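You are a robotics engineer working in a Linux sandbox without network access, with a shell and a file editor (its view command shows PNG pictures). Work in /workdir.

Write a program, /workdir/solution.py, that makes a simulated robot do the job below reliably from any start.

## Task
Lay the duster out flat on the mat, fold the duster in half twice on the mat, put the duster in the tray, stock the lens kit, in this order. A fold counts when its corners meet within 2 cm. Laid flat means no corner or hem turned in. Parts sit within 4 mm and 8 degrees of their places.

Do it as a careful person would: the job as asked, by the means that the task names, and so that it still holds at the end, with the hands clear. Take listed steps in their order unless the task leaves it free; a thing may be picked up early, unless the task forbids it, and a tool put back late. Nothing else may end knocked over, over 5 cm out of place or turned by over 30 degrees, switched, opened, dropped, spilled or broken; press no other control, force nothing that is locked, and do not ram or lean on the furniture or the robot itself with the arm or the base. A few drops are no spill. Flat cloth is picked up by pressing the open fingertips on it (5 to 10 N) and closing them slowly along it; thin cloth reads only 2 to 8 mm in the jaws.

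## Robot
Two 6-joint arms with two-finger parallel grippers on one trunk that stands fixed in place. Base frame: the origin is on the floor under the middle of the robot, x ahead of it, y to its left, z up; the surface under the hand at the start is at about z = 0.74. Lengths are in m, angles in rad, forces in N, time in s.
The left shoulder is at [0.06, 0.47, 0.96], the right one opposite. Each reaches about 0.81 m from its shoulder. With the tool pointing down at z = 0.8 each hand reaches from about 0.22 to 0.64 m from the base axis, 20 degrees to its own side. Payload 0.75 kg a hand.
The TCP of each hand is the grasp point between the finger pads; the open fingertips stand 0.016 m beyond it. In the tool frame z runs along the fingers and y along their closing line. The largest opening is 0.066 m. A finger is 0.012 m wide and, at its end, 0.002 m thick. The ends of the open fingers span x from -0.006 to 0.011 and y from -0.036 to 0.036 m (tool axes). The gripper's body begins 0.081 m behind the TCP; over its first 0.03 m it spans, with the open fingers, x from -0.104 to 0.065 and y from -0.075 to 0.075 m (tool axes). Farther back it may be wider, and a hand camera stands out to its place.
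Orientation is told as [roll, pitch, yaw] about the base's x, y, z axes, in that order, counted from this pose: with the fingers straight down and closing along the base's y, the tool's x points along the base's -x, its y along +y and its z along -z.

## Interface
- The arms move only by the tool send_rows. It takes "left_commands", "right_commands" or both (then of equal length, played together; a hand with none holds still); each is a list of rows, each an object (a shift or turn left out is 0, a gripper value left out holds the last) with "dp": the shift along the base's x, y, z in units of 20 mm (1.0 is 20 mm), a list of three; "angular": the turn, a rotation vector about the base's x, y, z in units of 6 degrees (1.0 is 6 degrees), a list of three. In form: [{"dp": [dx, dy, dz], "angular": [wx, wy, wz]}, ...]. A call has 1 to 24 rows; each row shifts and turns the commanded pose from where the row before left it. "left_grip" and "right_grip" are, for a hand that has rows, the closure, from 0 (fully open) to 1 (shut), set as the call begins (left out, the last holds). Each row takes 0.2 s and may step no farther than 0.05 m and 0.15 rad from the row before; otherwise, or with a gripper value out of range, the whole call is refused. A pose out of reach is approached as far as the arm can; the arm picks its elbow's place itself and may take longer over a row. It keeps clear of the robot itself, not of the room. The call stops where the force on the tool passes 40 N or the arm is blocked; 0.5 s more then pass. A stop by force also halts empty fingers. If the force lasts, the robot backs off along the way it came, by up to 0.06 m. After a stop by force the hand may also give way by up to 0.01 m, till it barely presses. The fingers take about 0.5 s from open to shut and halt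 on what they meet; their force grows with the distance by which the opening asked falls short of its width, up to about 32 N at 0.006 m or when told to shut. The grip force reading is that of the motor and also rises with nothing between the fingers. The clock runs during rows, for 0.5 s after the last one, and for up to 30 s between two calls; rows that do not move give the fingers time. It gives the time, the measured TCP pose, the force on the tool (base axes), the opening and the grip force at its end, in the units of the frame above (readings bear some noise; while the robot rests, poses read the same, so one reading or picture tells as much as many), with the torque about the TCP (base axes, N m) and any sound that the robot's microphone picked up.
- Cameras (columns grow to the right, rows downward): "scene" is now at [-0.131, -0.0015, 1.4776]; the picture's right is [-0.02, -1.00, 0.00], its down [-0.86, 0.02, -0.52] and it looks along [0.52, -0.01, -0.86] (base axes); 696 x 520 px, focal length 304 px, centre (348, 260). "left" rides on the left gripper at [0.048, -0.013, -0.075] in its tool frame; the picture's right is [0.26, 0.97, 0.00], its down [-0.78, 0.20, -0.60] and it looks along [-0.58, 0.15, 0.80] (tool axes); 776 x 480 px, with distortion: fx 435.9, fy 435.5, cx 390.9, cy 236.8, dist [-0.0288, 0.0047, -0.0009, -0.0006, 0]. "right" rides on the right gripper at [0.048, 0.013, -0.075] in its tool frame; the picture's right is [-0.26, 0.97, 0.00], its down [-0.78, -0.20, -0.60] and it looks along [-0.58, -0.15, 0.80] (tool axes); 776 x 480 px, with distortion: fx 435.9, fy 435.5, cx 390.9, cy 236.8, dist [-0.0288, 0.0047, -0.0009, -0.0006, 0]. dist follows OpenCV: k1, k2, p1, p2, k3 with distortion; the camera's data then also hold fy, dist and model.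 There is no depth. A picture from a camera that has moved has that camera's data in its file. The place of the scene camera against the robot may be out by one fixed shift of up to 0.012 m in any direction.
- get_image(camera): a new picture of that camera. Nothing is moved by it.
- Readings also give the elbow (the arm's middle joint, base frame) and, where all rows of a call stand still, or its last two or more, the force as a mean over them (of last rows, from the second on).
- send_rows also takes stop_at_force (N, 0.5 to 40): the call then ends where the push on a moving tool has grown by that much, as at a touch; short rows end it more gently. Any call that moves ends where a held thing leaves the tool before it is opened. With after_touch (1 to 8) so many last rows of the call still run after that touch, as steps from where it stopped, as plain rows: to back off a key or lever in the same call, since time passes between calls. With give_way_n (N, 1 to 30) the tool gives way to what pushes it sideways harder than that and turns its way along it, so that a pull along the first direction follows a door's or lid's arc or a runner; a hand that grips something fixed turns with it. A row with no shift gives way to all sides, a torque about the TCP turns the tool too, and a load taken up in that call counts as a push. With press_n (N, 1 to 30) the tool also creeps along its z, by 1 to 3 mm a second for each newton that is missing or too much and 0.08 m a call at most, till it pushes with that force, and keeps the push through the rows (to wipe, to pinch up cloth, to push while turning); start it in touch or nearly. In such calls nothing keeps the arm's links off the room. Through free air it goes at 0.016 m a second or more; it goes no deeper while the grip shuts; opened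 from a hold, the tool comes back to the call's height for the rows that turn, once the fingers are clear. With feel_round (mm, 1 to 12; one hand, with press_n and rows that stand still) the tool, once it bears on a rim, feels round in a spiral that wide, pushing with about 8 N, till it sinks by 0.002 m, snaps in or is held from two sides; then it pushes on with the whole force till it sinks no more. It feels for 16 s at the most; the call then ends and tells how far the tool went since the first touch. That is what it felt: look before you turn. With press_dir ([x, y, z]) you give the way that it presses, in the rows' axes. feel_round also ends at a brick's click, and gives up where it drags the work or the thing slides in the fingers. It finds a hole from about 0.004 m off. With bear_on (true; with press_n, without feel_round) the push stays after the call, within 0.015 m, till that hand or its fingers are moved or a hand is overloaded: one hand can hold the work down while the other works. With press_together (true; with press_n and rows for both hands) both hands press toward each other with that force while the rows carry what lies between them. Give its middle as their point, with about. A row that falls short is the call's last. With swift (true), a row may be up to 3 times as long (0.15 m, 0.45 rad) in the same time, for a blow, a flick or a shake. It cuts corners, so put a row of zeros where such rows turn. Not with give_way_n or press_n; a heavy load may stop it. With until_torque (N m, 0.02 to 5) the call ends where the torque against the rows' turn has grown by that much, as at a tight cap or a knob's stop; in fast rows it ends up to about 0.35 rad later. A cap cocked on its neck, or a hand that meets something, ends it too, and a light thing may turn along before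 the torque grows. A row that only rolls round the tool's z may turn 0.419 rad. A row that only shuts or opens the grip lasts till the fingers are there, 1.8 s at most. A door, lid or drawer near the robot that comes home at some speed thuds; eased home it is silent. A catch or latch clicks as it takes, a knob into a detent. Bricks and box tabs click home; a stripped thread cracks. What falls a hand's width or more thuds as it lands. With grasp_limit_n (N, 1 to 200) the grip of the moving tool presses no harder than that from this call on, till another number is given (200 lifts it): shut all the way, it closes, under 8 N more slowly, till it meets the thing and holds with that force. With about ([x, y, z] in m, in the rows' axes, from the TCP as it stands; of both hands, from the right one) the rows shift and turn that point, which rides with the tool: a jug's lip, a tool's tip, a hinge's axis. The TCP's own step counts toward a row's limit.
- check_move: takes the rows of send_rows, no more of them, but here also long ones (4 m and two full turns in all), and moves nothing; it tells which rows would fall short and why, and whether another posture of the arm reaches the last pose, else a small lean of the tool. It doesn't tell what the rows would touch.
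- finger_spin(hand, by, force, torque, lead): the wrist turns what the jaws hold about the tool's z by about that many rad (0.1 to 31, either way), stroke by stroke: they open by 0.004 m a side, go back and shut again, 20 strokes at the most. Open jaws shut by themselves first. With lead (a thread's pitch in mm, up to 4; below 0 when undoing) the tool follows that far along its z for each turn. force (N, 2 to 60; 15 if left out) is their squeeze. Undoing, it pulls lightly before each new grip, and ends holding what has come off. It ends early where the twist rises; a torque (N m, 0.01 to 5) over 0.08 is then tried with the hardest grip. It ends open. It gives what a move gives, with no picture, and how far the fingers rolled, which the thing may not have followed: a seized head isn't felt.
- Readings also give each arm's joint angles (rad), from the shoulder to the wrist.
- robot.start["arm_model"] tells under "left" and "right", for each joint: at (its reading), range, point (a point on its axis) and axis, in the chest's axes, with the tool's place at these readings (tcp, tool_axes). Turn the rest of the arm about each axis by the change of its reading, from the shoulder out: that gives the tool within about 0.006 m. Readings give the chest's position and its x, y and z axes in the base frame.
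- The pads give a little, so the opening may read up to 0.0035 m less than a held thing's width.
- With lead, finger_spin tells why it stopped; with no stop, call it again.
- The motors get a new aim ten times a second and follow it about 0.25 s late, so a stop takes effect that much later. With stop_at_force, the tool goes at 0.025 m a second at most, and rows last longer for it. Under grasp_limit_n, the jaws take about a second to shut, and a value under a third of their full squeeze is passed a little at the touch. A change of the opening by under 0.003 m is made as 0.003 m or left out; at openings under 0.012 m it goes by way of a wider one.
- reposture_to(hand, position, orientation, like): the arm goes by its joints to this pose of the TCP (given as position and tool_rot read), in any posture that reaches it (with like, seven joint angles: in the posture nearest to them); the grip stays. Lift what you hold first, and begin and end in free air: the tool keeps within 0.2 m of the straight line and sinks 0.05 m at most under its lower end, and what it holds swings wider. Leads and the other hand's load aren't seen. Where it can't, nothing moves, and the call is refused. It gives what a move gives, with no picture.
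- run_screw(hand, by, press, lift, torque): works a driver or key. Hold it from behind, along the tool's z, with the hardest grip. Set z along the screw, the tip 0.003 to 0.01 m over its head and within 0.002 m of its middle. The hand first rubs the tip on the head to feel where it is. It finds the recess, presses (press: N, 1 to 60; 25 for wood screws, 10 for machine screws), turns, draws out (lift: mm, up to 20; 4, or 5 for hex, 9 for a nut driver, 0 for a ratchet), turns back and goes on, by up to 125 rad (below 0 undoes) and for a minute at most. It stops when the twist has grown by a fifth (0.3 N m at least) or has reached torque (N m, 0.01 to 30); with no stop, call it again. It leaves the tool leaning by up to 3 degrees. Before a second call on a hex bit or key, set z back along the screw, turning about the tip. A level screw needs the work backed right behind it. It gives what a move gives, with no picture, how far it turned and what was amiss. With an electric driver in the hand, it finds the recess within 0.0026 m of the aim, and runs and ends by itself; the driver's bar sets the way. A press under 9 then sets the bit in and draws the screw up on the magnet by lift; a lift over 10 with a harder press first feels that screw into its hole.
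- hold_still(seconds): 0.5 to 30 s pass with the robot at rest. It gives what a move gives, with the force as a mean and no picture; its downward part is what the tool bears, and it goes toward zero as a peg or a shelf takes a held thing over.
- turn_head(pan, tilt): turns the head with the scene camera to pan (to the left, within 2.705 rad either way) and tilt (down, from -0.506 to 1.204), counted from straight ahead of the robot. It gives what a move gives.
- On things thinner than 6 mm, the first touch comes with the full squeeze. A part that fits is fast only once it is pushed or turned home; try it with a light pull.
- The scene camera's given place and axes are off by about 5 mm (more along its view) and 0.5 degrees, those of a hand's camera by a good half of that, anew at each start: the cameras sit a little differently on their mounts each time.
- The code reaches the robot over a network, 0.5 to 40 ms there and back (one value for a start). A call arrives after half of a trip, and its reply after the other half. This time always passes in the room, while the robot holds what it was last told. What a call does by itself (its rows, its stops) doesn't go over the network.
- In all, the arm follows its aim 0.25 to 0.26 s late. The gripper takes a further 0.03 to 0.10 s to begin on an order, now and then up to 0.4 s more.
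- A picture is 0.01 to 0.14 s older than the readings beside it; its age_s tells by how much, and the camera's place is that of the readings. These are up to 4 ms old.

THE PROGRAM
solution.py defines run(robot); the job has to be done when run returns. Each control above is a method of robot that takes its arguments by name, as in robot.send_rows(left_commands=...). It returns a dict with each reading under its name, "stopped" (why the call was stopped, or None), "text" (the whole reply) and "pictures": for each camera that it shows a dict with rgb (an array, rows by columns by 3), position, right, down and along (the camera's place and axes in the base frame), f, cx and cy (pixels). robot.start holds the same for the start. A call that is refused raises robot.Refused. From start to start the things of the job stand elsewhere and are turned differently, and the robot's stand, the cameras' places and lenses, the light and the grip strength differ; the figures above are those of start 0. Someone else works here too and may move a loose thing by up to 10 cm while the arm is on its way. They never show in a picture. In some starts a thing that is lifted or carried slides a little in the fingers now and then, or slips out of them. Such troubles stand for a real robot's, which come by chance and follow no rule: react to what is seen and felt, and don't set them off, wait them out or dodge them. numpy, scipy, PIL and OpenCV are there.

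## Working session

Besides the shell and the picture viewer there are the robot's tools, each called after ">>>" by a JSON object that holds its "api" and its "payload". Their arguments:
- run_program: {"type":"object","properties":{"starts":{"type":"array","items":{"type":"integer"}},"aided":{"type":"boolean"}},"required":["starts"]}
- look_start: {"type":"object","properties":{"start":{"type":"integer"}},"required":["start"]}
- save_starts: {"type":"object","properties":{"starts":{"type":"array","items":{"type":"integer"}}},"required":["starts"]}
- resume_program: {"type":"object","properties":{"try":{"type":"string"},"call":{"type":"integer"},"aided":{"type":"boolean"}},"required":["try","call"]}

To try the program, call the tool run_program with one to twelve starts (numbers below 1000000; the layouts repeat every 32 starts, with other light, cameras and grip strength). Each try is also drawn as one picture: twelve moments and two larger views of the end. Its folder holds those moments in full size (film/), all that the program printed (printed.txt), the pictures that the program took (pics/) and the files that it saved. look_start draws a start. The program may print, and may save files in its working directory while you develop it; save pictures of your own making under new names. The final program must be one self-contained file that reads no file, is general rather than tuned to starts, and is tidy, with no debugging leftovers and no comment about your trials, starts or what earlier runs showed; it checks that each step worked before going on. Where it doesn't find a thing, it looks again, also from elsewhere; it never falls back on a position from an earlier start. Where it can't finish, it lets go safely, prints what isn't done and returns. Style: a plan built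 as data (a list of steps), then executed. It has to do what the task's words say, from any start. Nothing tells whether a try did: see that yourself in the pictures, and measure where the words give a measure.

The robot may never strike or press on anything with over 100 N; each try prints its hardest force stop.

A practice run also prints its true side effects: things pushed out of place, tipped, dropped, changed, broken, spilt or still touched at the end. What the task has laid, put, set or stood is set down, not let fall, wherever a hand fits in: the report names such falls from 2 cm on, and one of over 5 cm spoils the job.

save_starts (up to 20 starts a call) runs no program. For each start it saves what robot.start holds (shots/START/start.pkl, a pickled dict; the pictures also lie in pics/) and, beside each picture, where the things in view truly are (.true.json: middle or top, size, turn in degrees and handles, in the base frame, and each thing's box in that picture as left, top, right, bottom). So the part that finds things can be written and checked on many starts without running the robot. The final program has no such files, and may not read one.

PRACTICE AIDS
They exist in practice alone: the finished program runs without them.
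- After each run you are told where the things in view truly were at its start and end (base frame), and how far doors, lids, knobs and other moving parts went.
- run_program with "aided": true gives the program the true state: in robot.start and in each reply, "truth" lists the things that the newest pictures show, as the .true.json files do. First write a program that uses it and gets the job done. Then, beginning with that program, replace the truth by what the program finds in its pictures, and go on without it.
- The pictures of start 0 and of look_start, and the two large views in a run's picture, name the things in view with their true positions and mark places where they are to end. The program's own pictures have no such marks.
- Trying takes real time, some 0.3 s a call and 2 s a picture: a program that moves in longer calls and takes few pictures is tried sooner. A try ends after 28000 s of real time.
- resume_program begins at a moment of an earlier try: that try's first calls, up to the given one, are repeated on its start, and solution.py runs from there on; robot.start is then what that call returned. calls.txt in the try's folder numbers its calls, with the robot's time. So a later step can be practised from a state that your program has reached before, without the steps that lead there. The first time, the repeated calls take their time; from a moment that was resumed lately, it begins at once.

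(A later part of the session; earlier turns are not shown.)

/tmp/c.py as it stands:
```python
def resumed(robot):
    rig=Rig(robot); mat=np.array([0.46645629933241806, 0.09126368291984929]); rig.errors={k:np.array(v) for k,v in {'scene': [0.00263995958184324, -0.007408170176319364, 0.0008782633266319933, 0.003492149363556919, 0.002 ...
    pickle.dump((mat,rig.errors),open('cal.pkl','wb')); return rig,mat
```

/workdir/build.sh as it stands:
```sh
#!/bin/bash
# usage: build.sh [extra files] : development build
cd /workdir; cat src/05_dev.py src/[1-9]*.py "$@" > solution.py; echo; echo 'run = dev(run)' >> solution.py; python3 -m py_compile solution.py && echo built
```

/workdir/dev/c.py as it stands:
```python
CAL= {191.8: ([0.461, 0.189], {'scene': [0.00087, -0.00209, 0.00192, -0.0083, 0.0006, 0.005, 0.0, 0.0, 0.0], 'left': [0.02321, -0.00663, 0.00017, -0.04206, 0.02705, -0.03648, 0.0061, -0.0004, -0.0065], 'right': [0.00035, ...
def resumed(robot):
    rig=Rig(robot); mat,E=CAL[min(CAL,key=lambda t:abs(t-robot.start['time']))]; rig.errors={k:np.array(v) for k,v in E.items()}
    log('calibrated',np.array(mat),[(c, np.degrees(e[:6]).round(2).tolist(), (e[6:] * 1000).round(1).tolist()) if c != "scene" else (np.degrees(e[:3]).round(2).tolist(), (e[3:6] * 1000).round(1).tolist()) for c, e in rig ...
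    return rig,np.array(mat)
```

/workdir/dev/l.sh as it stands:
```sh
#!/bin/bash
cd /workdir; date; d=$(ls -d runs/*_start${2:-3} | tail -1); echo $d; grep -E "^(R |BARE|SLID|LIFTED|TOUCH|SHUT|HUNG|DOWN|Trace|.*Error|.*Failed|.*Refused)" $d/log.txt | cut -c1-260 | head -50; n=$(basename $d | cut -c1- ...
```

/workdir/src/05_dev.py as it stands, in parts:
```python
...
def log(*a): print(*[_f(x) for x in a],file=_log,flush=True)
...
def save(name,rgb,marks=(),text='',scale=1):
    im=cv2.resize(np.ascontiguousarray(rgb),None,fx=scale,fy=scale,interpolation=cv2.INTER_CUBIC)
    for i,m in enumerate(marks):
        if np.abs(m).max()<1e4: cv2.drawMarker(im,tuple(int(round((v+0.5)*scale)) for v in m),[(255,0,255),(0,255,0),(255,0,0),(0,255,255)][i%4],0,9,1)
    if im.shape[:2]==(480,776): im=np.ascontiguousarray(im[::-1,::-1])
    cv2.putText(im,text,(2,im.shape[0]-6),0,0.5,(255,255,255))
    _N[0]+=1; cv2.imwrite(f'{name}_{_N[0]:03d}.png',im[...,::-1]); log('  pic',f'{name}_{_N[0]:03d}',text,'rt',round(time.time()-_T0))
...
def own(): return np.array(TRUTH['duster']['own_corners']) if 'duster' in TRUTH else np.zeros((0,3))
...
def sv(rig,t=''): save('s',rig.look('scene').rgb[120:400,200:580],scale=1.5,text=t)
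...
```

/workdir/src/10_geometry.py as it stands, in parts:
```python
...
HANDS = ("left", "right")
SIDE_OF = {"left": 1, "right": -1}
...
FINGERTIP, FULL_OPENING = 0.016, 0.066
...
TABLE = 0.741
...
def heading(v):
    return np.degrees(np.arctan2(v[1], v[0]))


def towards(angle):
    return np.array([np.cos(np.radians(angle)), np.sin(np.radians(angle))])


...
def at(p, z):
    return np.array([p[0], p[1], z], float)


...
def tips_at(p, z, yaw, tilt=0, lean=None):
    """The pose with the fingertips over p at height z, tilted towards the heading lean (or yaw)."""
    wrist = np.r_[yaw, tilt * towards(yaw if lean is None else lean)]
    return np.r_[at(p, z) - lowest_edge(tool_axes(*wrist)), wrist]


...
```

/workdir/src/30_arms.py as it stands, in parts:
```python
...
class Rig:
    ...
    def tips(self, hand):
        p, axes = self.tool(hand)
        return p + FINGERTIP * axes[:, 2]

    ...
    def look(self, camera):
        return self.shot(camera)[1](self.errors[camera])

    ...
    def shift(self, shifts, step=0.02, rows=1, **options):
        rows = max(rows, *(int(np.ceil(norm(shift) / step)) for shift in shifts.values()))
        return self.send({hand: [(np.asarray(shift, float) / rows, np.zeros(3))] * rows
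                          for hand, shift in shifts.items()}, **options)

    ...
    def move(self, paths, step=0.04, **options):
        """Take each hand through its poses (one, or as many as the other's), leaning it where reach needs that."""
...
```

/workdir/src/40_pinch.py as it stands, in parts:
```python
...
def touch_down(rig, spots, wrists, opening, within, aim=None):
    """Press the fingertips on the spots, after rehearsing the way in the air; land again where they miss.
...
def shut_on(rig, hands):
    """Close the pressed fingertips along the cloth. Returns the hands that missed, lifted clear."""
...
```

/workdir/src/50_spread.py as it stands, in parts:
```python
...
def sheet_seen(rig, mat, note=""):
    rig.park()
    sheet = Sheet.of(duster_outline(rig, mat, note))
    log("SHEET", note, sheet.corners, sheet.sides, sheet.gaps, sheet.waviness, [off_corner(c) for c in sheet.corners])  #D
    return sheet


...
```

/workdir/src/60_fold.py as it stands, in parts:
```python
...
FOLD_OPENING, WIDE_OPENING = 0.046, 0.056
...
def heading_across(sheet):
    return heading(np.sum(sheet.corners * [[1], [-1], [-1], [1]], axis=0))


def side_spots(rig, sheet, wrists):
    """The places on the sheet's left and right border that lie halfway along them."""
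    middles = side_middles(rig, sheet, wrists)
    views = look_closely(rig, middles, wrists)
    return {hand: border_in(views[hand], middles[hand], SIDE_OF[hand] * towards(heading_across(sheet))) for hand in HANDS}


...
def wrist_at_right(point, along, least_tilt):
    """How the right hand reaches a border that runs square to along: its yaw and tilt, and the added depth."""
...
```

```bash
cd /workdir; dev/l.sh
```

```text
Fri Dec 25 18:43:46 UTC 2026
runs/102_start3
R C0 [[0.596, 0.139, 0.743], [0.588, 0.139, 0.743], [0.281, 0.137, 0.744], [0.278, 0.136, 0.744]]
BARE [0.439, 0.144] 0.0 [[0.596, 0.139, 0.743], [0.588, 0.139, 0.743], [0.281, 0.137, 0.744], [0.278, 0.136, 0.744]]
SLID [[[0.199, -18.999], [4.294, -17.708], [-5.667, -26.331]]]
LIFTED [[-2.34, -14.151, 33.566]]
BARE [0.439, 0.144] 0.0118 [[0.596, 0.139, 0.744], [0.583, 0.137, 0.743], [0.291, 0.14, 0.743], [0.279, 0.136, 0.745]]
SLID [[[0.075, -7.2], [2.841, -5.278], [-2.257, -11.414]]]
LIFTED [[-3.282, -2.316, 35.303]]
BARE [0.439, 0.144] 0.0134 [[0.596, 0.139, 0.744], [0.581, 0.136, 0.743], [0.294, 0.141, 0.742], [0.279, 0.136, 0.746]]
SLID [[[0.059, -5.6], [3.774, -4.716], [-5.763, -11.771]]]
LIFTED [[-2.093, -0.904, 35.002]]
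BARE [0.439, 0.144] 0.015 [[0.596, 0.139, 0.744], [0.579, 0.136, 0.743], [0.298, 0.142, 0.742], [0.279, 0.136, 0.746]]
TOUCH ['left', [-1.4, 1.4], [0.4, 0.4, 0.2], [-6.5, 5.7, 10.5]]
R fin 0.0072 [[-37, 25], [-37, 19], [19, 6], [6, 3]]
R released [[-37, 25], [-37, 18], [18, 5], [6, 3]]
SLID [[[-0.156, 14.899], [-1.754, 14.386], [6.167, 32.848]]]
LIFTED [[-6.685, 16.984, 34.051]]
R pulled [[-37, 25], [-35, 18], [14, 6], [6, 3]]
TOUCH ['left', [-2.2, 2.4], [0.7, 0.4, -0.2], [-4.1, 2.8, 7.1]] ['right', [-1.0, -0.8], [-0.4, 0.0, 0.2], [-3.8, -4.2, 7.2]]
TOUCH ['left', [-1.0, 0.7], [0.1, 0.3, -0.1], [-4.0, 3.1, 9.2]]
SHUT 89 left 0.0028 7.6 [0.442, 0.128, 0.749] -0.1 [[0.559, 0.164, 0.742], [0.554, 0.156, 0.743], [0.321, 0.158, 0.741], [0.284, 0.133, 0.746]]
SHUT 90 right 0.0017 32.9 [0.439, 0.022, 0.752] 1.4 [[0.559, 0.164, 0.742], [0.554, 0.156, 0.743], [0.321, 0.158, 0.741], [0.284, 0.133, 0.746]]
R shut [[-37, 25], [-34, 17], [40, 21], [6, -3]]
HUNG [[0.519, 0.171, 0.787], [0.558, 0.139, 0.781], [0.527, 0.156, 0.792], [0.529, 0.137, 0.755]] 0.0984 0.1085 [0.0028, 0.0017] [[2.5, -2.1, -0.8], [-1.6, -1.0, -0.6]]
DOWN 100 [[0.452, 0.174, 0.742], [0.468, 0.138, 0.744], [0.443, 0.159, 0.741], [0.485, 0.134, 0.741]] 0.1013
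R end [[0.452, 0.174, 0.743], [0.468, 0.138, 0.744], [0.443, 0.159, 0.741], [0.485, 0.134, 0.741]] [[17.0, 49.0, 52.0], 0.27, 0.768]
(1920, 821)
```

View /workdir/pics/a.png

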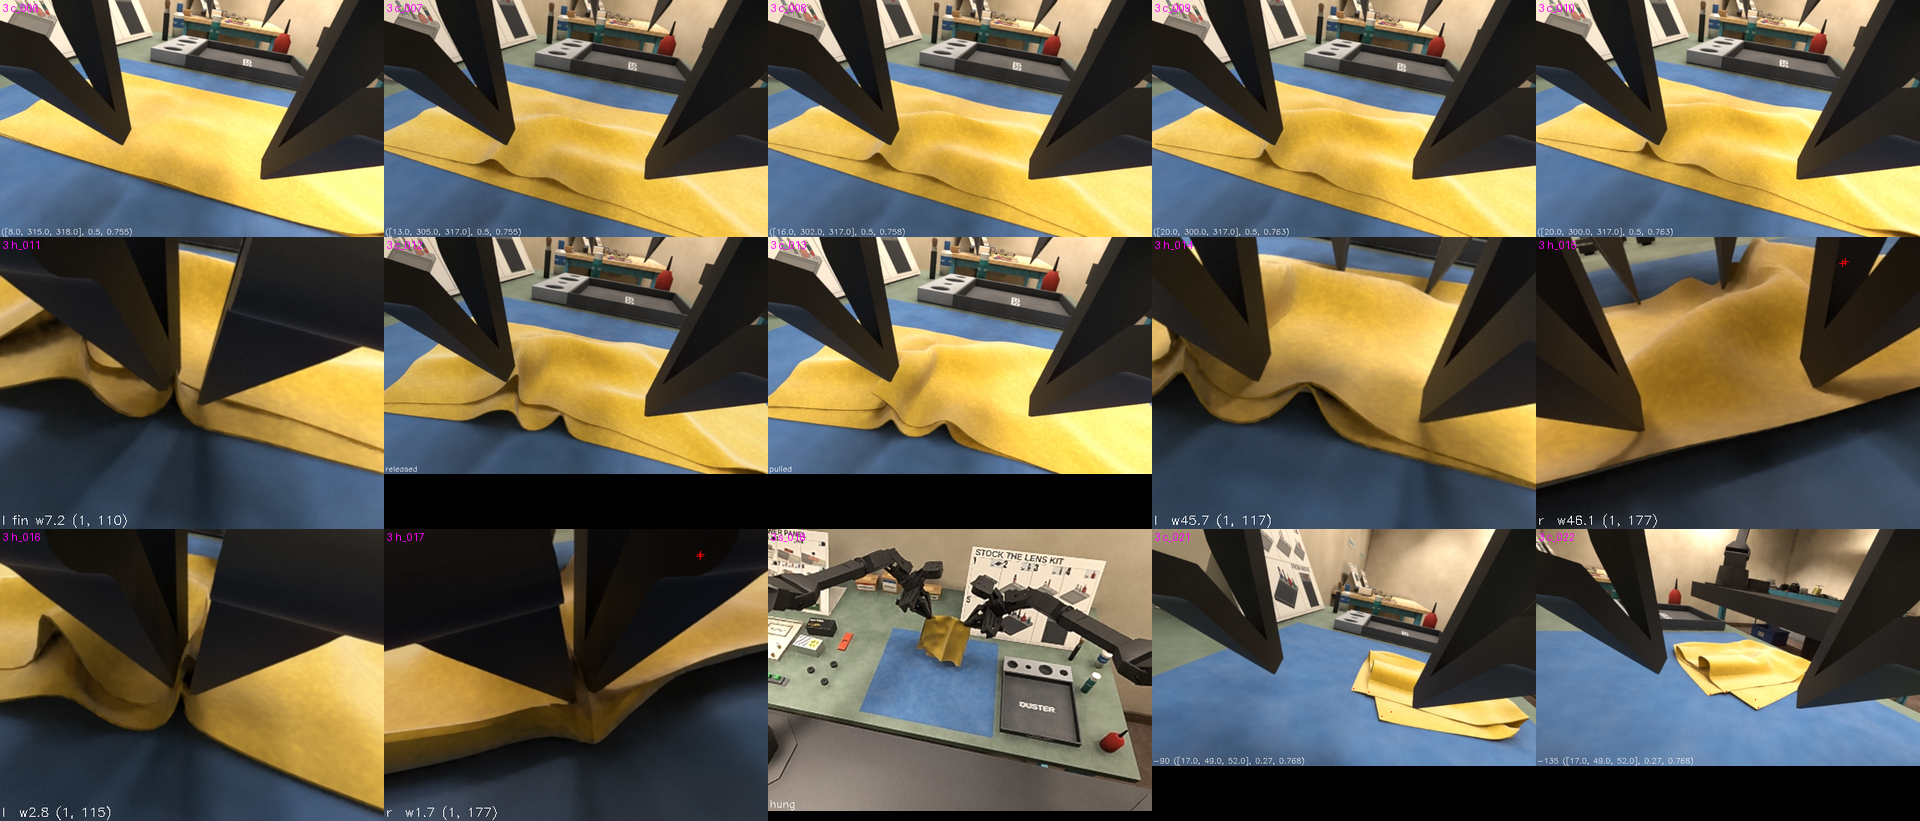

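```bash
cd /workdir; for n in 098 099 100; do echo == $n; grep -E "^(R |BARE|SLID|SHUT|HUNG|DOWN)" runs/${n}_start3/log.txt | cut -c1-220; done; cat dev/m.py; python3 dev/m.py 098_3 5 384 c,h,s,v
```

```text
== 098
R C0 [[0.596, 0.139, 0.743], [0.588, 0.139, 0.743], [0.281, 0.137, 0.744], [0.278, 0.136, 0.744]]
BARE [0.44, 0.144] 0.0 [[0.596, 0.139, 0.743], [0.588, 0.139, 0.743], [0.281, 0.137, 0.744], [0.278, 0.136, 0.744]]
SLID [[[0.157, -14.999], [5.196, -15.128], [-6.369, -18.753]]]
BARE [0.44, 0.144] 0.0156 [[0.596, 0.139, 0.744], [0.581, 0.134, 0.743], [0.298, 0.133, 0.742], [0.279, 0.136, 0.746]]
SHUT 48 left 0.0016 32.8 [0.441, 0.131, 0.747] 0.0 [[0.56, 0.157, 0.743], [0.534, 0.139, 0.743], [0.319, 0.12, 0.742], [0.285, 0.131, 0.746]]
SHUT 49 right 0.0046 8.5 [0.438, 0.005, 0.752] 0.7 [[0.56, 0.157, 0.743], [0.534, 0.139, 0.743], [0.319, 0.12, 0.742], [0.285, 0.131, 0.746]]
HUNG [[0.527, 0.161, 0.791], [0.553, 0.12, 0.782], [0.497, 0.077, 0.801], [0.528, 0.123, 0.76]] 0.1175 0.1285 [0.0016, 0.0019]
DOWN 53 [[0.458, 0.158, 0.742], [0.469, 0.111, 0.742], [0.457, 0.085, 0.745], [0.491, 0.118, 0.741]] 0.1181
R end [[0.458, 0.156, 0.741], [0.468, 0.11, 0.742], [0.457, 0.085, 0.741], [0.491, 0.117, 0.741]] [[47.0, 51.0, 71.0], 0.26, 0.771]
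== 099
R C0 [[0.596, 0.139, 0.743], [0.588, 0.139, 0.743], [0.281, 0.137, 0.744], [0.278, 0.136, 0.744]]
SLID [[[11.211, -11.415], [10.662, -12.656], [14.434, -13.123]]]
R pushed [[3, -7, -1], [1, 0, 1]]
SHUT 23 left 0.0022 7.3 [0.302, 0.117, 0.749] -1.2 [[0.596, 0.139, 0.744], [0.577, 0.144, 0.742], [0.285, 0.129, 0.769], [0.279, 0.136, 0.746]]
R shut [[4, -8, 25], [1, 0, 2]] 0.0022
R up [[21, -8, 82], [1, 0, 1]] 0.0022
R back [[5, -8, 30], [1, 0, 2]]
R free [[-4, -15, 22], [1, 0, 2]]
SHUT 48 left 0.0019 33.2 [0.307, 0.114, 0.747] -1.8 [[0.592, 0.141, 0.743], [0.571, 0.147, 0.741], [0.277, 0.135, 0.765], [0.278, 0.136, 0.746]]
R shut [[-4, -2, 21], [0, 0, 2]] 0.0019
R up [[11, -2, 77], [0, 0, 1]] 0.0019
R back [[-3, -2, 25], [0, 0, 1]]
R free [[-9, -15, 24], [0, 0, 2]]
SHUT 71 left 0.0016 33.3 [0.292, 0.126, 0.743] -1.9 [[0.58, 0.147, 0.742], [0.558, 0.154, 0.741], [0.278, 0.13, 0.787], [0.277, 0.139, 0.744]]
R shut [[-3, -7, 43], [-1, 3, 0]] 0.0016
R up [[25, -14, 108], [17, 3, 59]] 0.0016
R back [[-6, -5, 47], [-1, 3, 4]]
R free [[28, 16, -1], [-9, -12, -3]]
SLID [[[11.211, -11.415], [10.106, -12.695], [14.243, -12.155]]]
R pushed [[27, 14, -2], [-7, -28, -3]]
SHUT 103 left 0.0018 33.0 [0.295, 0.107, 0.747] -2.2 [[0.571, 0.152, 0.742], [0.55, 0.158, 0.741], [0.302, 0.15, 0.746], [0.28, 0.12, 0.743]]
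R shut [[21, 13, 2], [2, -16, -1]] 0.0018
R up [[32, 7, 32], [17, -18, 56]] 0.0018
R back [[24, 7, -1], [3, -17, 3]]
R free [[23, 13, 1], [-8, -23, -3]]
== 100
R C0 [[0.596, 0.139, 0.743], [0.588, 0.139, 0.743], [0.281, 0.137, 0.744], [0.278, 0.136, 0.744]]
BARE [0.44, 0.145] 0.0 [[0.596, 0.139, 0.743], [0.588, 0.139, 0.743], [0.281, 0.137, 0.744], [0.278, 0.136, 0.744]]
SLID [[[0.188, -17.999], [3.599, -17.812], [-6.324, -24.74]]]
BARE [0.44, 0.144] 0.0114 [[0.596, 0.139, 0.743], [0.585, 0.136, 0.743], [0.29, 0.139, 0.743], [0.279, 0.136, 0.745]]
SLID [[[0.069, -6.6], [2.34, -4.688], [-2.296, -9.381]]]
BARE [0.44, 0.144] 0.0133 [[0.596, 0.139, 0.743], [0.583, 0.136, 0.743], [0.292, 0.14, 0.743], [0.279, 0.136, 0.745]]
SHUT 59 left 0.0 19.6 [0.442, 0.136, 0.747] -0.2 [[0.586, 0.141, 0.742], [0.569, 0.134, 0.743], [0.295, 0.125, 0.742], [0.279, 0.122, 0.746]]
SHUT 60 right 0.0041 32.5 [0.442, -0.001, 0.752] 2.7 [[0.586, 0.141, 0.742], [0.569, 0.134, 0.743], [0.295, 0.125, 0.742], [0.279, 0.122, 0.746]]
SHUT 80 left 0.0033 4.2 [0.442, 0.129, 0.747] -0.5 [[0.567, 0.144, 0.746], [0.557, 0.138, 0.744], [0.306, 0.132, 0.742], [0.286, 0.127, 0.746]]
HUNG [[0.538, 0.153, 0.79], [0.544, 0.144, 0.794], [0.529, 0.132, 0.785], [0.529, 0.132, 0.76]] 0.132 0.146 [0.0032, 0.0017] [[-2.3, -1.2, 0.3], [3.1, 3.9, -1.8]]
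DOWN 90 [[0.496, 0.118, 0.743], [0.5, 0.099, 0.744], [0.49, 0.094, 0.741], [0.517, 0.088, 0.741]] 0.1361
R end [[0.496, 0.118, 0.743], [0.5, 0.1, 0.745], [0.49, 0.094, 0.741], [0.517, 0.088, 0.741]] [[21.0, 28.0, 37.0], 0.26, 0.77]
import sys,glob,os,re
from PIL import Image, ImageDraw
# m.py run cols width prefixes [first last] : montage in shooting order; cols=0 gives one row per start
run,cols,w,pre=sys.argv[1],int(sys.argv[2]),int(sys.argv[3]),sys.argv[4].split(',')
lo,hi=(int(sys.argv[5]),int(sys.argv[6])) if len(sys.argv)>5 else (0,999)
ds=[d for r in run.split(',') for d in sorted(glob.glob('/workdir/runs/'+(r+'_*' if '_' not in r else r.replace('_','_start'))),key=lambda d:int(d.split('start')[1]))]
num=lambda f:int(f[-7:-4])
rows=[sorted([f for p in pre for f in glob.glob(f'{d}/{p}_[0-9][0-9][0-9].png') if lo<=num(f)<=hi],key=num) for d in ds]
if cols: rows=[r[i:i+cols] for r in rows for i in range(0,len(r),cols)]
rows=[r for r in rows if r]
def load(f):
    im=Image.open(f).convert('RGB'); im=im.resize((w,int(im.size[1]*w/im.size[0])),Image.LANCZOS)
    ImageDraw.Draw(im).text((3,2),f.split('start')[1].replace('/',' ')[:-4],fill=(255,0,255)); return im
ims=[[load(f) for f in r] for r in rows]; hs=[max(i.size[1] for i in r) for r in ims]
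W=Image.new('RGB',(w*max(map(len,rows)),sum(hs)))
for y,r in enumerate(ims):
    for x,im in enumerate(r): W.paste(im,(x*w,sum(hs[:y])))
W.save('/workdir/pics/a.png'); print(W.size)
(1920, 1297)
```

View /workdir/pics/a.png

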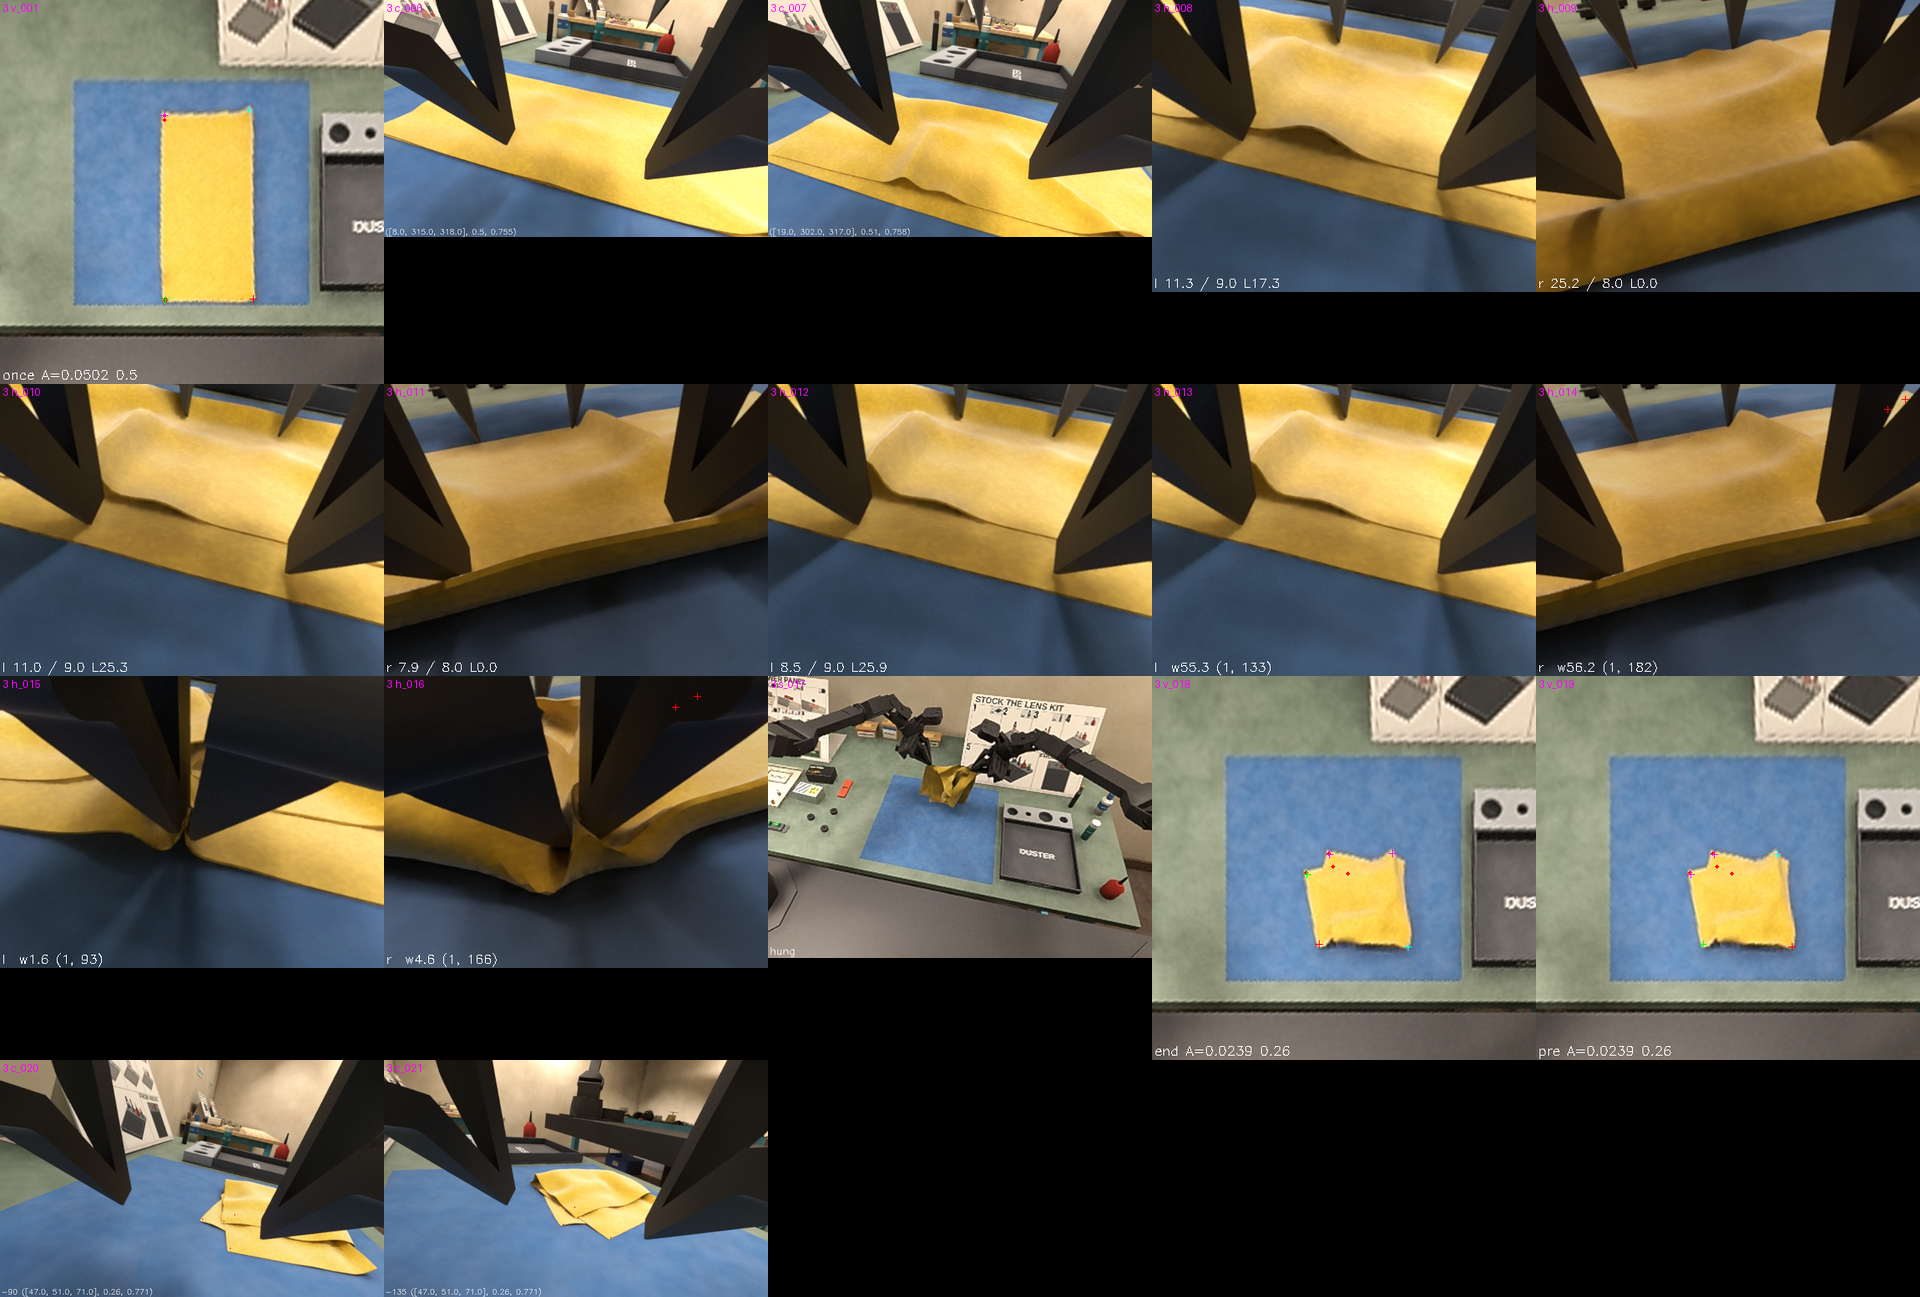

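```bash
cd /workdir; cat > dev/w17.py <<'E'
MAXCALLS[0]=220
def rel(c0): return ((own()-c0)[:,:2]*1000).round().astype(int).tolist()
def run(robot):
    rig,mat=resumed(robot); rig.look('scene'); c0=own(); log('R C0',c0)
    sheet = sheet_seen(rig, mat, "once")
    along = heading_across(sheet)
    outward = {hand: SIDE_OF[hand] * towards(along) for hand in HANDS}
    right, deeper = wrist_at_right(sheet.corners[1:3].mean(0) + 0.005 * towards(along), along, 32)
    wrists = {"left": (along - 180, 30), "right": right}
    borders = side_spots(rig, sheet, wrists)
    out=outward['left']; b=borders['left']
    rig.move({"left": tips_at(b + 0.02 * out, TABLE + 0.04, heading(-out), 35)}, grip={"left": FULL_OPENING})
    def see(t):
        save('c',rig.look('left').rgb,text=t); sv(rig,t); log('R',t,rel(c0),rig.tips('right'))
    touch_down(rig, {'right':borders['right']-(0.008+deeper)*outward['right']}, wrists, FOLD_OPENING, {'right':(0.004,0.002)})
    shut_on(rig,['right']); see('shut')
    for i in range(4):
        rig.shift({'right':at(-0.02*out,0.0)},step=0.007); see(f'pull{20*i+20}')
E
./build.sh /tmp/c.py dev/w17.py
```

```text
built
```

>>> {"api": "resume_program", "payload": {"try": "072_start3", "call": 160, "aided": true}}

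```text
start 3: the program ran to its end; ended at 248 s after 41 calls; force stops 0; side effects: lens cloth is still touched; picture: runs/103_start3/film.png
truly, at the start (base frame, m): duster middle [0.411, 0.043, 0.76], its own corners [[0.383, 0.104, 0.741], [0.418, 0.064, 0.759], [0.461, -0.078, 0.742], [0.361, 0.016, 0.746]], 20% lying open; mat top [0.463, 0.089, 0.741], turned -90.0 degrees; tray top [0.403, -0.236, 0.744], turned -90.0 degrees; lens spray bottle middle [0.622, -0.447, 0.788], turned 27.0 degrees; lens brush middle [0.629, -0.357, 0.79], turned -71.0 degrees; air blower middle [0.317, -0.422, 0.79], turned -60.0 degrees; swab tube middle [0.501, -0.386, 0.78], turned 1.0 degrees; tray middle [0.435, -0.236, 0.752], turned -90.0 degrees
truly, at the end (base frame, m): duster middle [0.435, 0.008, 0.745], its own corners [[0.58, 0.086, 0.745], [0.553, 0.081, 0.745], [0.321, 0.086, 0.743], [0.299, 0.094, 0.746]], 45% lying open; mat top [0.463, 0.089, 0.741], turned -90.0 degrees; tray top [0.403, -0.236, 0.744], turned -90.0 degrees; lens spray bottle middle [0.622, -0.447, 0.788], turned 27.0 degrees; lens brush middle [0.629, -0.357, 0.79], turned -71.0 degrees; air blower middle [0.317, -0.422, 0.79], turned -60.0 degrees; swab tube middle [0.501, -0.386, 0.78], turned 1.0 degrees; tray middle [0.435, -0.236, 0.752], turned -90.0 degrees; thumb nut middle [0.423, 0.434, 0.747], turned -90.0 degrees; thumb nut middle [0.348, 0.434, 0.747], turned -90.0 degrees; clamp bar middle [0.538, 0.439, 0.744], turned 0.0 degrees; thumb nut middle [0.383, 0.499, 0.747], turned -90.0 degrees; leaflet middle [0.769, -0.169, 0.873], turned -90.0 degrees; supply module middle [0.473, 0.544, 0.761], turned -95.0 degrees; backup battery middle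 [0.573, 0.544, 0.761], turned -86.0 degrees; screw terminal middle [0.323, 0.584, 0.756], turned -90.0 degrees
```

```bash
cd /workdir; dev/l.sh c,s
```

```text
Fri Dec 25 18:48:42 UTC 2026
runs/103_start3
R C0 [[0.596, 0.139, 0.743], [0.588, 0.139, 0.743], [0.281, 0.137, 0.744], [0.278, 0.136, 0.744]]
TOUCH ['right', [-0.9, -1.3], [-0.6, 0.2, -0.2], [-3.5, -4.6, 8.0]]
SHUT 27 right 0.0017 33.0 [0.439, 0.021, 0.752] 1.8 [[0.596, 0.134, 0.742], [0.585, 0.132, 0.743], [0.286, 0.127, 0.744], [0.279, 0.128, 0.745]]
R shut [[0, -5], [-3, -7], [5, -10], [1, -8]] [0.439, 0.021, 0.752]
R pull20 [[-5, -10], [-17, -12], [12, -10], [4, -7]] [0.434, 0.006, 0.752]
R pull40 [[-11, -19], [-29, -21], [25, -18], [7, -14]] [0.434, -0.015, 0.752]
R pull60 [[-14, -35], [-33, -39], [32, -35], [12, -27]] [0.433, -0.035, 0.751]
R pull80 [[-16, -53], [-35, -58], [40, -51], [21, -42]] [0.434, -0.055, 0.751]
(1920, 564)
```

View /workdir/pics/a.png

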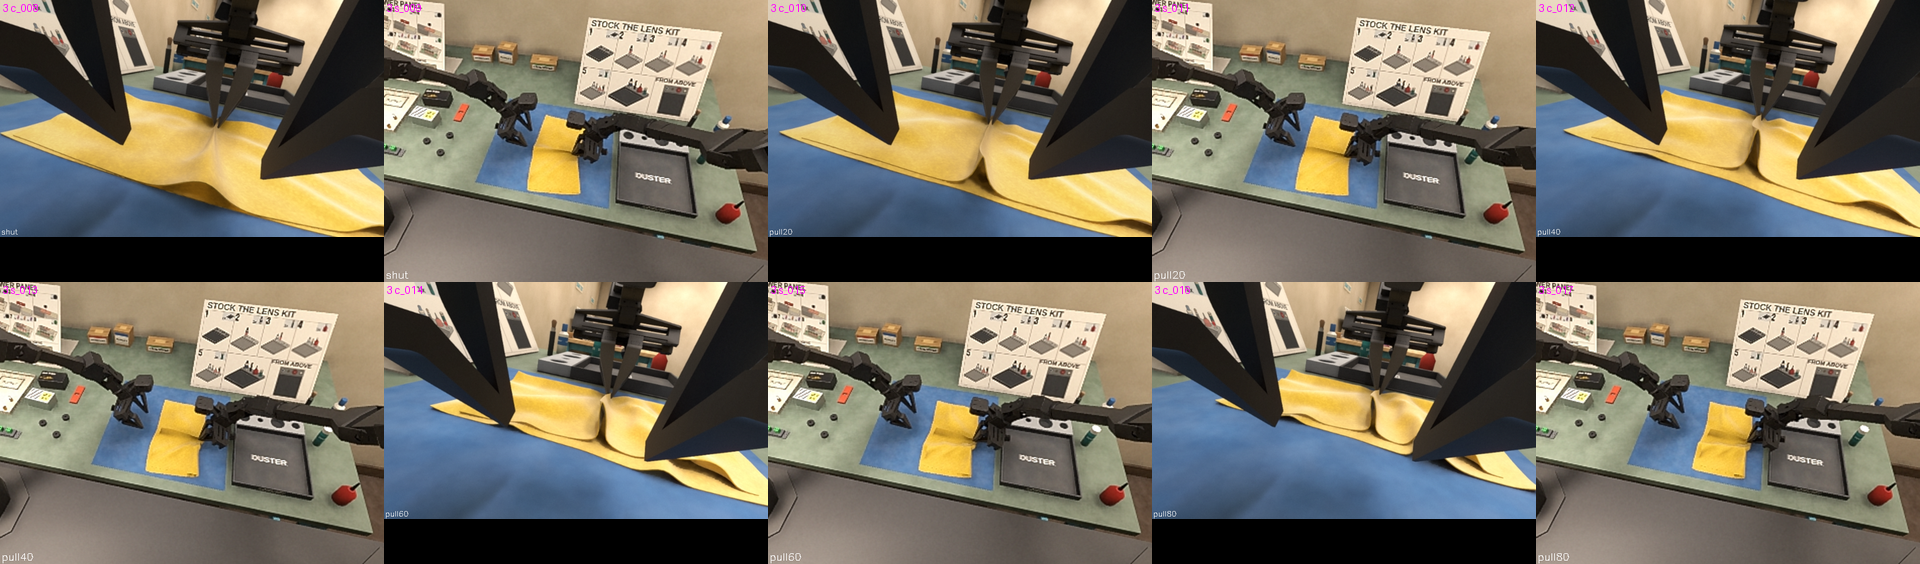

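```bash
cd /workdir; ls -lt --time-style=+%H:%M dev/*.py | head -32 | awk '{print $6,$7}' | tr '\n' ' '; echo; ls -ld --time-style=+%H:%M runs/07[3-9]* runs/08* runs/09* | awk '{print $6,$7}' | grep start3$ | tr '\n' ' '; for f in w8 w9 w10 w11 w12; do echo "== $f"; cut -c1-240 dev/$f.py | head -24; done
```

```text
18:46 dev/w17.py 18:39 dev/w16.py 17:38 dev/f5.py 17:33 dev/v1.py 17:21 dev/f4.py 17:16 dev/le.py 17:13 dev/f3.py 17:12 dev/cl.py 16:31 dev/x2.py 16:27 dev/x1.py 16:18 dev/w15.py 16:02 dev/p1.py 15:49 dev/w14.py 15:39 dev/w13.py 15:29 dev/w12.py 15:26 dev/w11.py 15:22 dev/seg.py 14:42 dev/w10.py 14:37 dev/w9.py 14:33 dev/w8.py 14:24 dev/w7.py 14:20 dev/w6.py 14:12 dev/w5.py 14:04 dev/w4.py 13:59 dev/w3.py 13:56 dev/f1.py 13:50 dev/w2.py 12:53 dev/f2.py 12:50 dev/pick.py 12:18 dev/sq.py 12:15 dev/hang.py 11:32 dev/air.py 
13:49 runs/073_start3 13:53 runs/074_start3 14:02 runs/075_start3 14:06 runs/076_start3 14:15 runs/077_start3 14:22 runs/078_start3 14:27 runs/079_start3 14:36 runs/080_start3 14:39 runs/081_start3 14:46 runs/082_start3 15:27 runs/084_start3 15:33 runs/085_start3 15:45 runs/086_start3 15:48 runs/087_start3 15:54 runs/088_start3 16:13 runs/089_start3 16:20 runs/092_start3 16:23 runs/093_start3 16:26 runs/094_start3 16:29 runs/095_start3 16:35 runs/096_start3 17:08 runs/097_start3 17:28 runs/098_start3 17:37 runs/099_start3 == w8
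MAXCALLS[0]=200
def rel(c0): return ((own()-c0)*1000).round().astype(int)[:,:2].tolist()
def trial(rig,hand,p,wrist,err,hard,opening=0.056):
    yaw,tilt=wrist
    pose=leant(tips_at(p,TABLE+0.012,yaw,tilt),err*towards(yaw+90))
    rig.move({hand:[pose+np.r_[0.02*UP,0,0,0],pose]},step=0.02,grip={hand:opening}); rig.settle({hand:pose},0.002)
    r0=roll_of(rig,hand)
    rig.stay([hand],rows=6,press_n=hard,press_dir=[0,0,-1]); r1=roll_of(rig,hand); z1=rig.tips(hand)[2]; f1=rig.force(hand)[2]; t1=rig.state[hand+'_wrist_torque']; p1=rig.tips(hand)
    rig.look('scene'); c0=own()
    rig.stay([hand],grip={hand:0.016},grasp_limit_n=200,rows=3,**PRESS); r2=roll_of(rig,hand)
    hp(rig,hand,f'{err} {hard}'); rig.look('scene')
    log('R',err,hard,'roll',np.round([r0,r1,r2],1),'z',round(z1,4),'F',f1,rig.force(hand)[2],t1,'w',rig.width(hand),'drift',((rig.tips(hand)-p1)*1000).round(1),'moved',rel(c0))
    rig.stay([hand],grip={hand:opening},rows=2,**PRESS)
    rig.shift({hand:0.03*UP}); rig.look('scene'); log('R   back',rel(c0))
def run(robot):
    rig,mat=resumed(robot); rig.look('scene'); log('R C0',own())
    p=np.array([0.437,0.115])
    rig.move({'left':tips_at(p,0.83,-90,20)})
    for err,hard in [(0,7),(3,7),(3,22),(-3,7),(-3,22),(1.5,7),(-1.5,7),(0,22)]:
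        trial(rig,'left',p,(-90,20),err,hard)
== w9
MAXCALLS[0]=200
def land(rig,hand,p,wrist,err,opening=0.056):
    yaw,tilt=wrist
    pose=leant(tips_at(p,TABLE+0.012,yaw,tilt),err*towards(yaw+90))
    rig.move({hand:[pose+np.r_[0.02*UP,0,0,0],pose]},step=0.02,grip={hand:opening}); rig.settle({hand:pose},0.002)
def st(rig,hand,p0):
    T=np.array(rig.state[hand+'_wrist_torque']); F=rig.force(hand); y=at(towards(rig.pose(hand)[3]),0); p,a=rig.tool(hand)
    Tt=T-np.cross(lowest_edge(a),F)
    return f"roll {roll_of(rig,hand):.2f} z {rig.tips(hand)[2]:.4f} F {F.tolist()} T {T@y:.2f} Tt {Tt@y:.2f} arm {Tt@y/max(F[2],1)*1000:.0f} d {((rig.tips(hand)[:2]-p0)*1000).round(1).tolist()} {rig.pose(hand)[3:].round(1).tolist()} {rig.st
def run(robot):
    rig,mat=resumed(robot); h='left'
    p=np.array([0.437,0.10]); W=(-90,25); still=np.zeros(3)
    rig.move({'left':tips_at(p,0.83,*W)})
    for err,g,n in [(3,2,15),(-3,2,15),(3,6,20),(-3,6,20)]:
        land(rig,h,p,W,err); rig.stay([h],rows=5,**PRESS); p0=rig.tips(h)[:2]; log('R give',err,g,n,st(rig,h,p0))
        try: rig.stay([h],rows=12,press_n=n,press_dir=[0,0,-1],give_way_n=g); log('R   ->',st(rig,h,p0))
        except robot.Refused as e: log('R refused',str(e)[:200])
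        rig.shift({h:0.02*UP})
    for n in (16,):
        land(rig,h,p,W,-3); rig.stay([h],rows=6,press_n=n,press_dir=[0,0,-1],bear_on=True); p0=rig.tips(h)[:2]; log('R sweep',n,st(rig,h,p0))
        for d in [1.5]*6+[-1.5]*6:
            rig.send({h:[(still,at(towards(rig.pose(h)[3]),0)*np.radians(d))]+[(still,still)]*2},press_n=n,press_dir=[0,0,-1],bear_on=True); log('R   ',d,st(rig,h,p0))
        rig.shift({h:0.02*UP})
    for err in (3,-3):
== w10
MAXCALLS[0]=200
def rel(c0): return ((own()-c0)*1000).round().astype(int).tolist()
def run(robot):
    rig,mat=resumed(robot); rig.look('scene'); c0=own(); log('R C0',c0)
    for x,y,d in [(0.55,0.05,-0.008),(0.32,0.05,-0.008)]:
        drag(rig,{'left':(np.array([x,y]),np.array([x,y+d]))}); rig.look('scene'); log('R drag',x,y,d,rel(c0))
    sheet = sheet_seen(rig, mat, "once"); along = heading_across(sheet); across = towards(along)
    right, deeper = wrist_at_right(sheet.corners[1:3].mean(0) + 0.005 * across, along, 32)
    wrists = {"left": (along - 180, 30), "right": right}
    borders = side_spots(rig, sheet, wrists); c0=own()
    v=rig.look('left'); save('c',v.rgb)
    rig.move({"left": viewpoint(borders["left"] + 0.04 * across, TABLE + 0.03, along - 180, 40)})
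    take_border(rig, "right", borders["right"] - 0.008 * across, -across, wrists["right"], 0.005 + deeper); log('R right',rel(c0))
    take_border(rig, "left", borders["left"] + 0.004 * across, across, wrists["left"], 0.0045); log('R left',rel(c0))
    end = np.array([mat[0] - 0.13, rig.tips("right")[1]])
    trail_down(rig, 90, end, towards(180), 0.2, {"left": (-180, -35), "right": (right[0] - along, 35)}, 8)
    sheet_seen(rig,mat,'end'); log('R end',own(),gaps())
== w11
MAXCALLS[0]=200
def rel(c0): return ((own()-c0)*1000).round().astype(int).tolist()
def run(robot):
    rig,mat=resumed(robot); rig.look('scene'); c0=own(); log('R C0',c0); h='left'
    rig.move({'left':tips_at((0.437,0.13),0.83,-90,20)})
    for y,tilt,n in [(0.131,12,27),(0.128,3,18)]:
        touch_down(rig,{h:np.array([0.437,y])},{h:(-90,tilt)},0.036,(0.003,0.003)); press_level(rig,[h]); rig.look('scene'); c0=own()
        rig.stay([h],rows=4,press_n=n,press_dir=[0,0,-1],bear_on=True); hp(rig,h,'pre')
        rig.stay([h],grip={h:0.012},grasp_limit_n=200,rows=3,press_n=n,press_dir=[0,0,-1]); hp(rig,h,f'{n}'); rig.look('scene'); log('R',n,rig.force(h),rig.width(h),rel(c0))
        rig.stay([h],grip={h:0.04},rows=2,**PRESS); hp(rig,h,'open'); rig.shift({h:0.03*UP}); rig.look('scene'); log('R   back',rel(c0))
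== w12
MAXCALLS[0]=200
def rel(c0): return ((own()-c0)*1000).round().astype(int).tolist()
def run(robot):
    rig,mat=resumed(robot); rig.look('scene'); c0=own(); log('R C0',c0)
    sheet = sheet_seen(rig, mat, "once"); along = heading_across(sheet); across = towards(along)
    right, deeper = wrist_at_right(sheet.corners[1:3].mean(0) + 0.005 * across, along, 32)
    wrists = {"left": (along - 180, 30), "right": right}
    borders = side_spots(rig, sheet, wrists)
    hem, ledge = bare_lower_hem(rig, borders["left"], across, wrists["left"]); log('R ledge',ledge,rel(c0))
    rig.move({"left": viewpoint(hem + 0.04 * across, TABLE + 0.03, along - 180, 40)})
    take_border(rig, "right", borders["right"] - 0.008 * across, -across, wrists["right"], 0.005 + deeper); log('R right',rel(c0))
    take_border(rig, "left", hem, across, (along-180,17), min(0.65*ledge,0.007)); log('R left',rel(c0))
    end = np.array([mat[0] - 0.13, rig.tips("right")[1]])
    trail_down(rig, 90, end, towards(180), 0.2, {"left": (-180, -25), "right": (right[0] - along, 35)}, 8)
    sh=sheet_seen(rig,mat,'end'); log('R end',own(),gaps()); closeups(rig,mat); c0=own(); c=sh.corners
    for p,d in [(c[1]+[-0.025,0.012],[-0.01,0]),(c[1]+[-0.035,0.012],[0.01,0]),(c[0]+[-0.03,-0.03],[0.008,0]),(c[1]+[-0.025,0.012],[0,-0.01])]:
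        drag(rig,{'left':(p,p+d)}); sheet_seen(rig,mat,'drag'); log('R drag',p,d,rel(c0)); c0=own()
```

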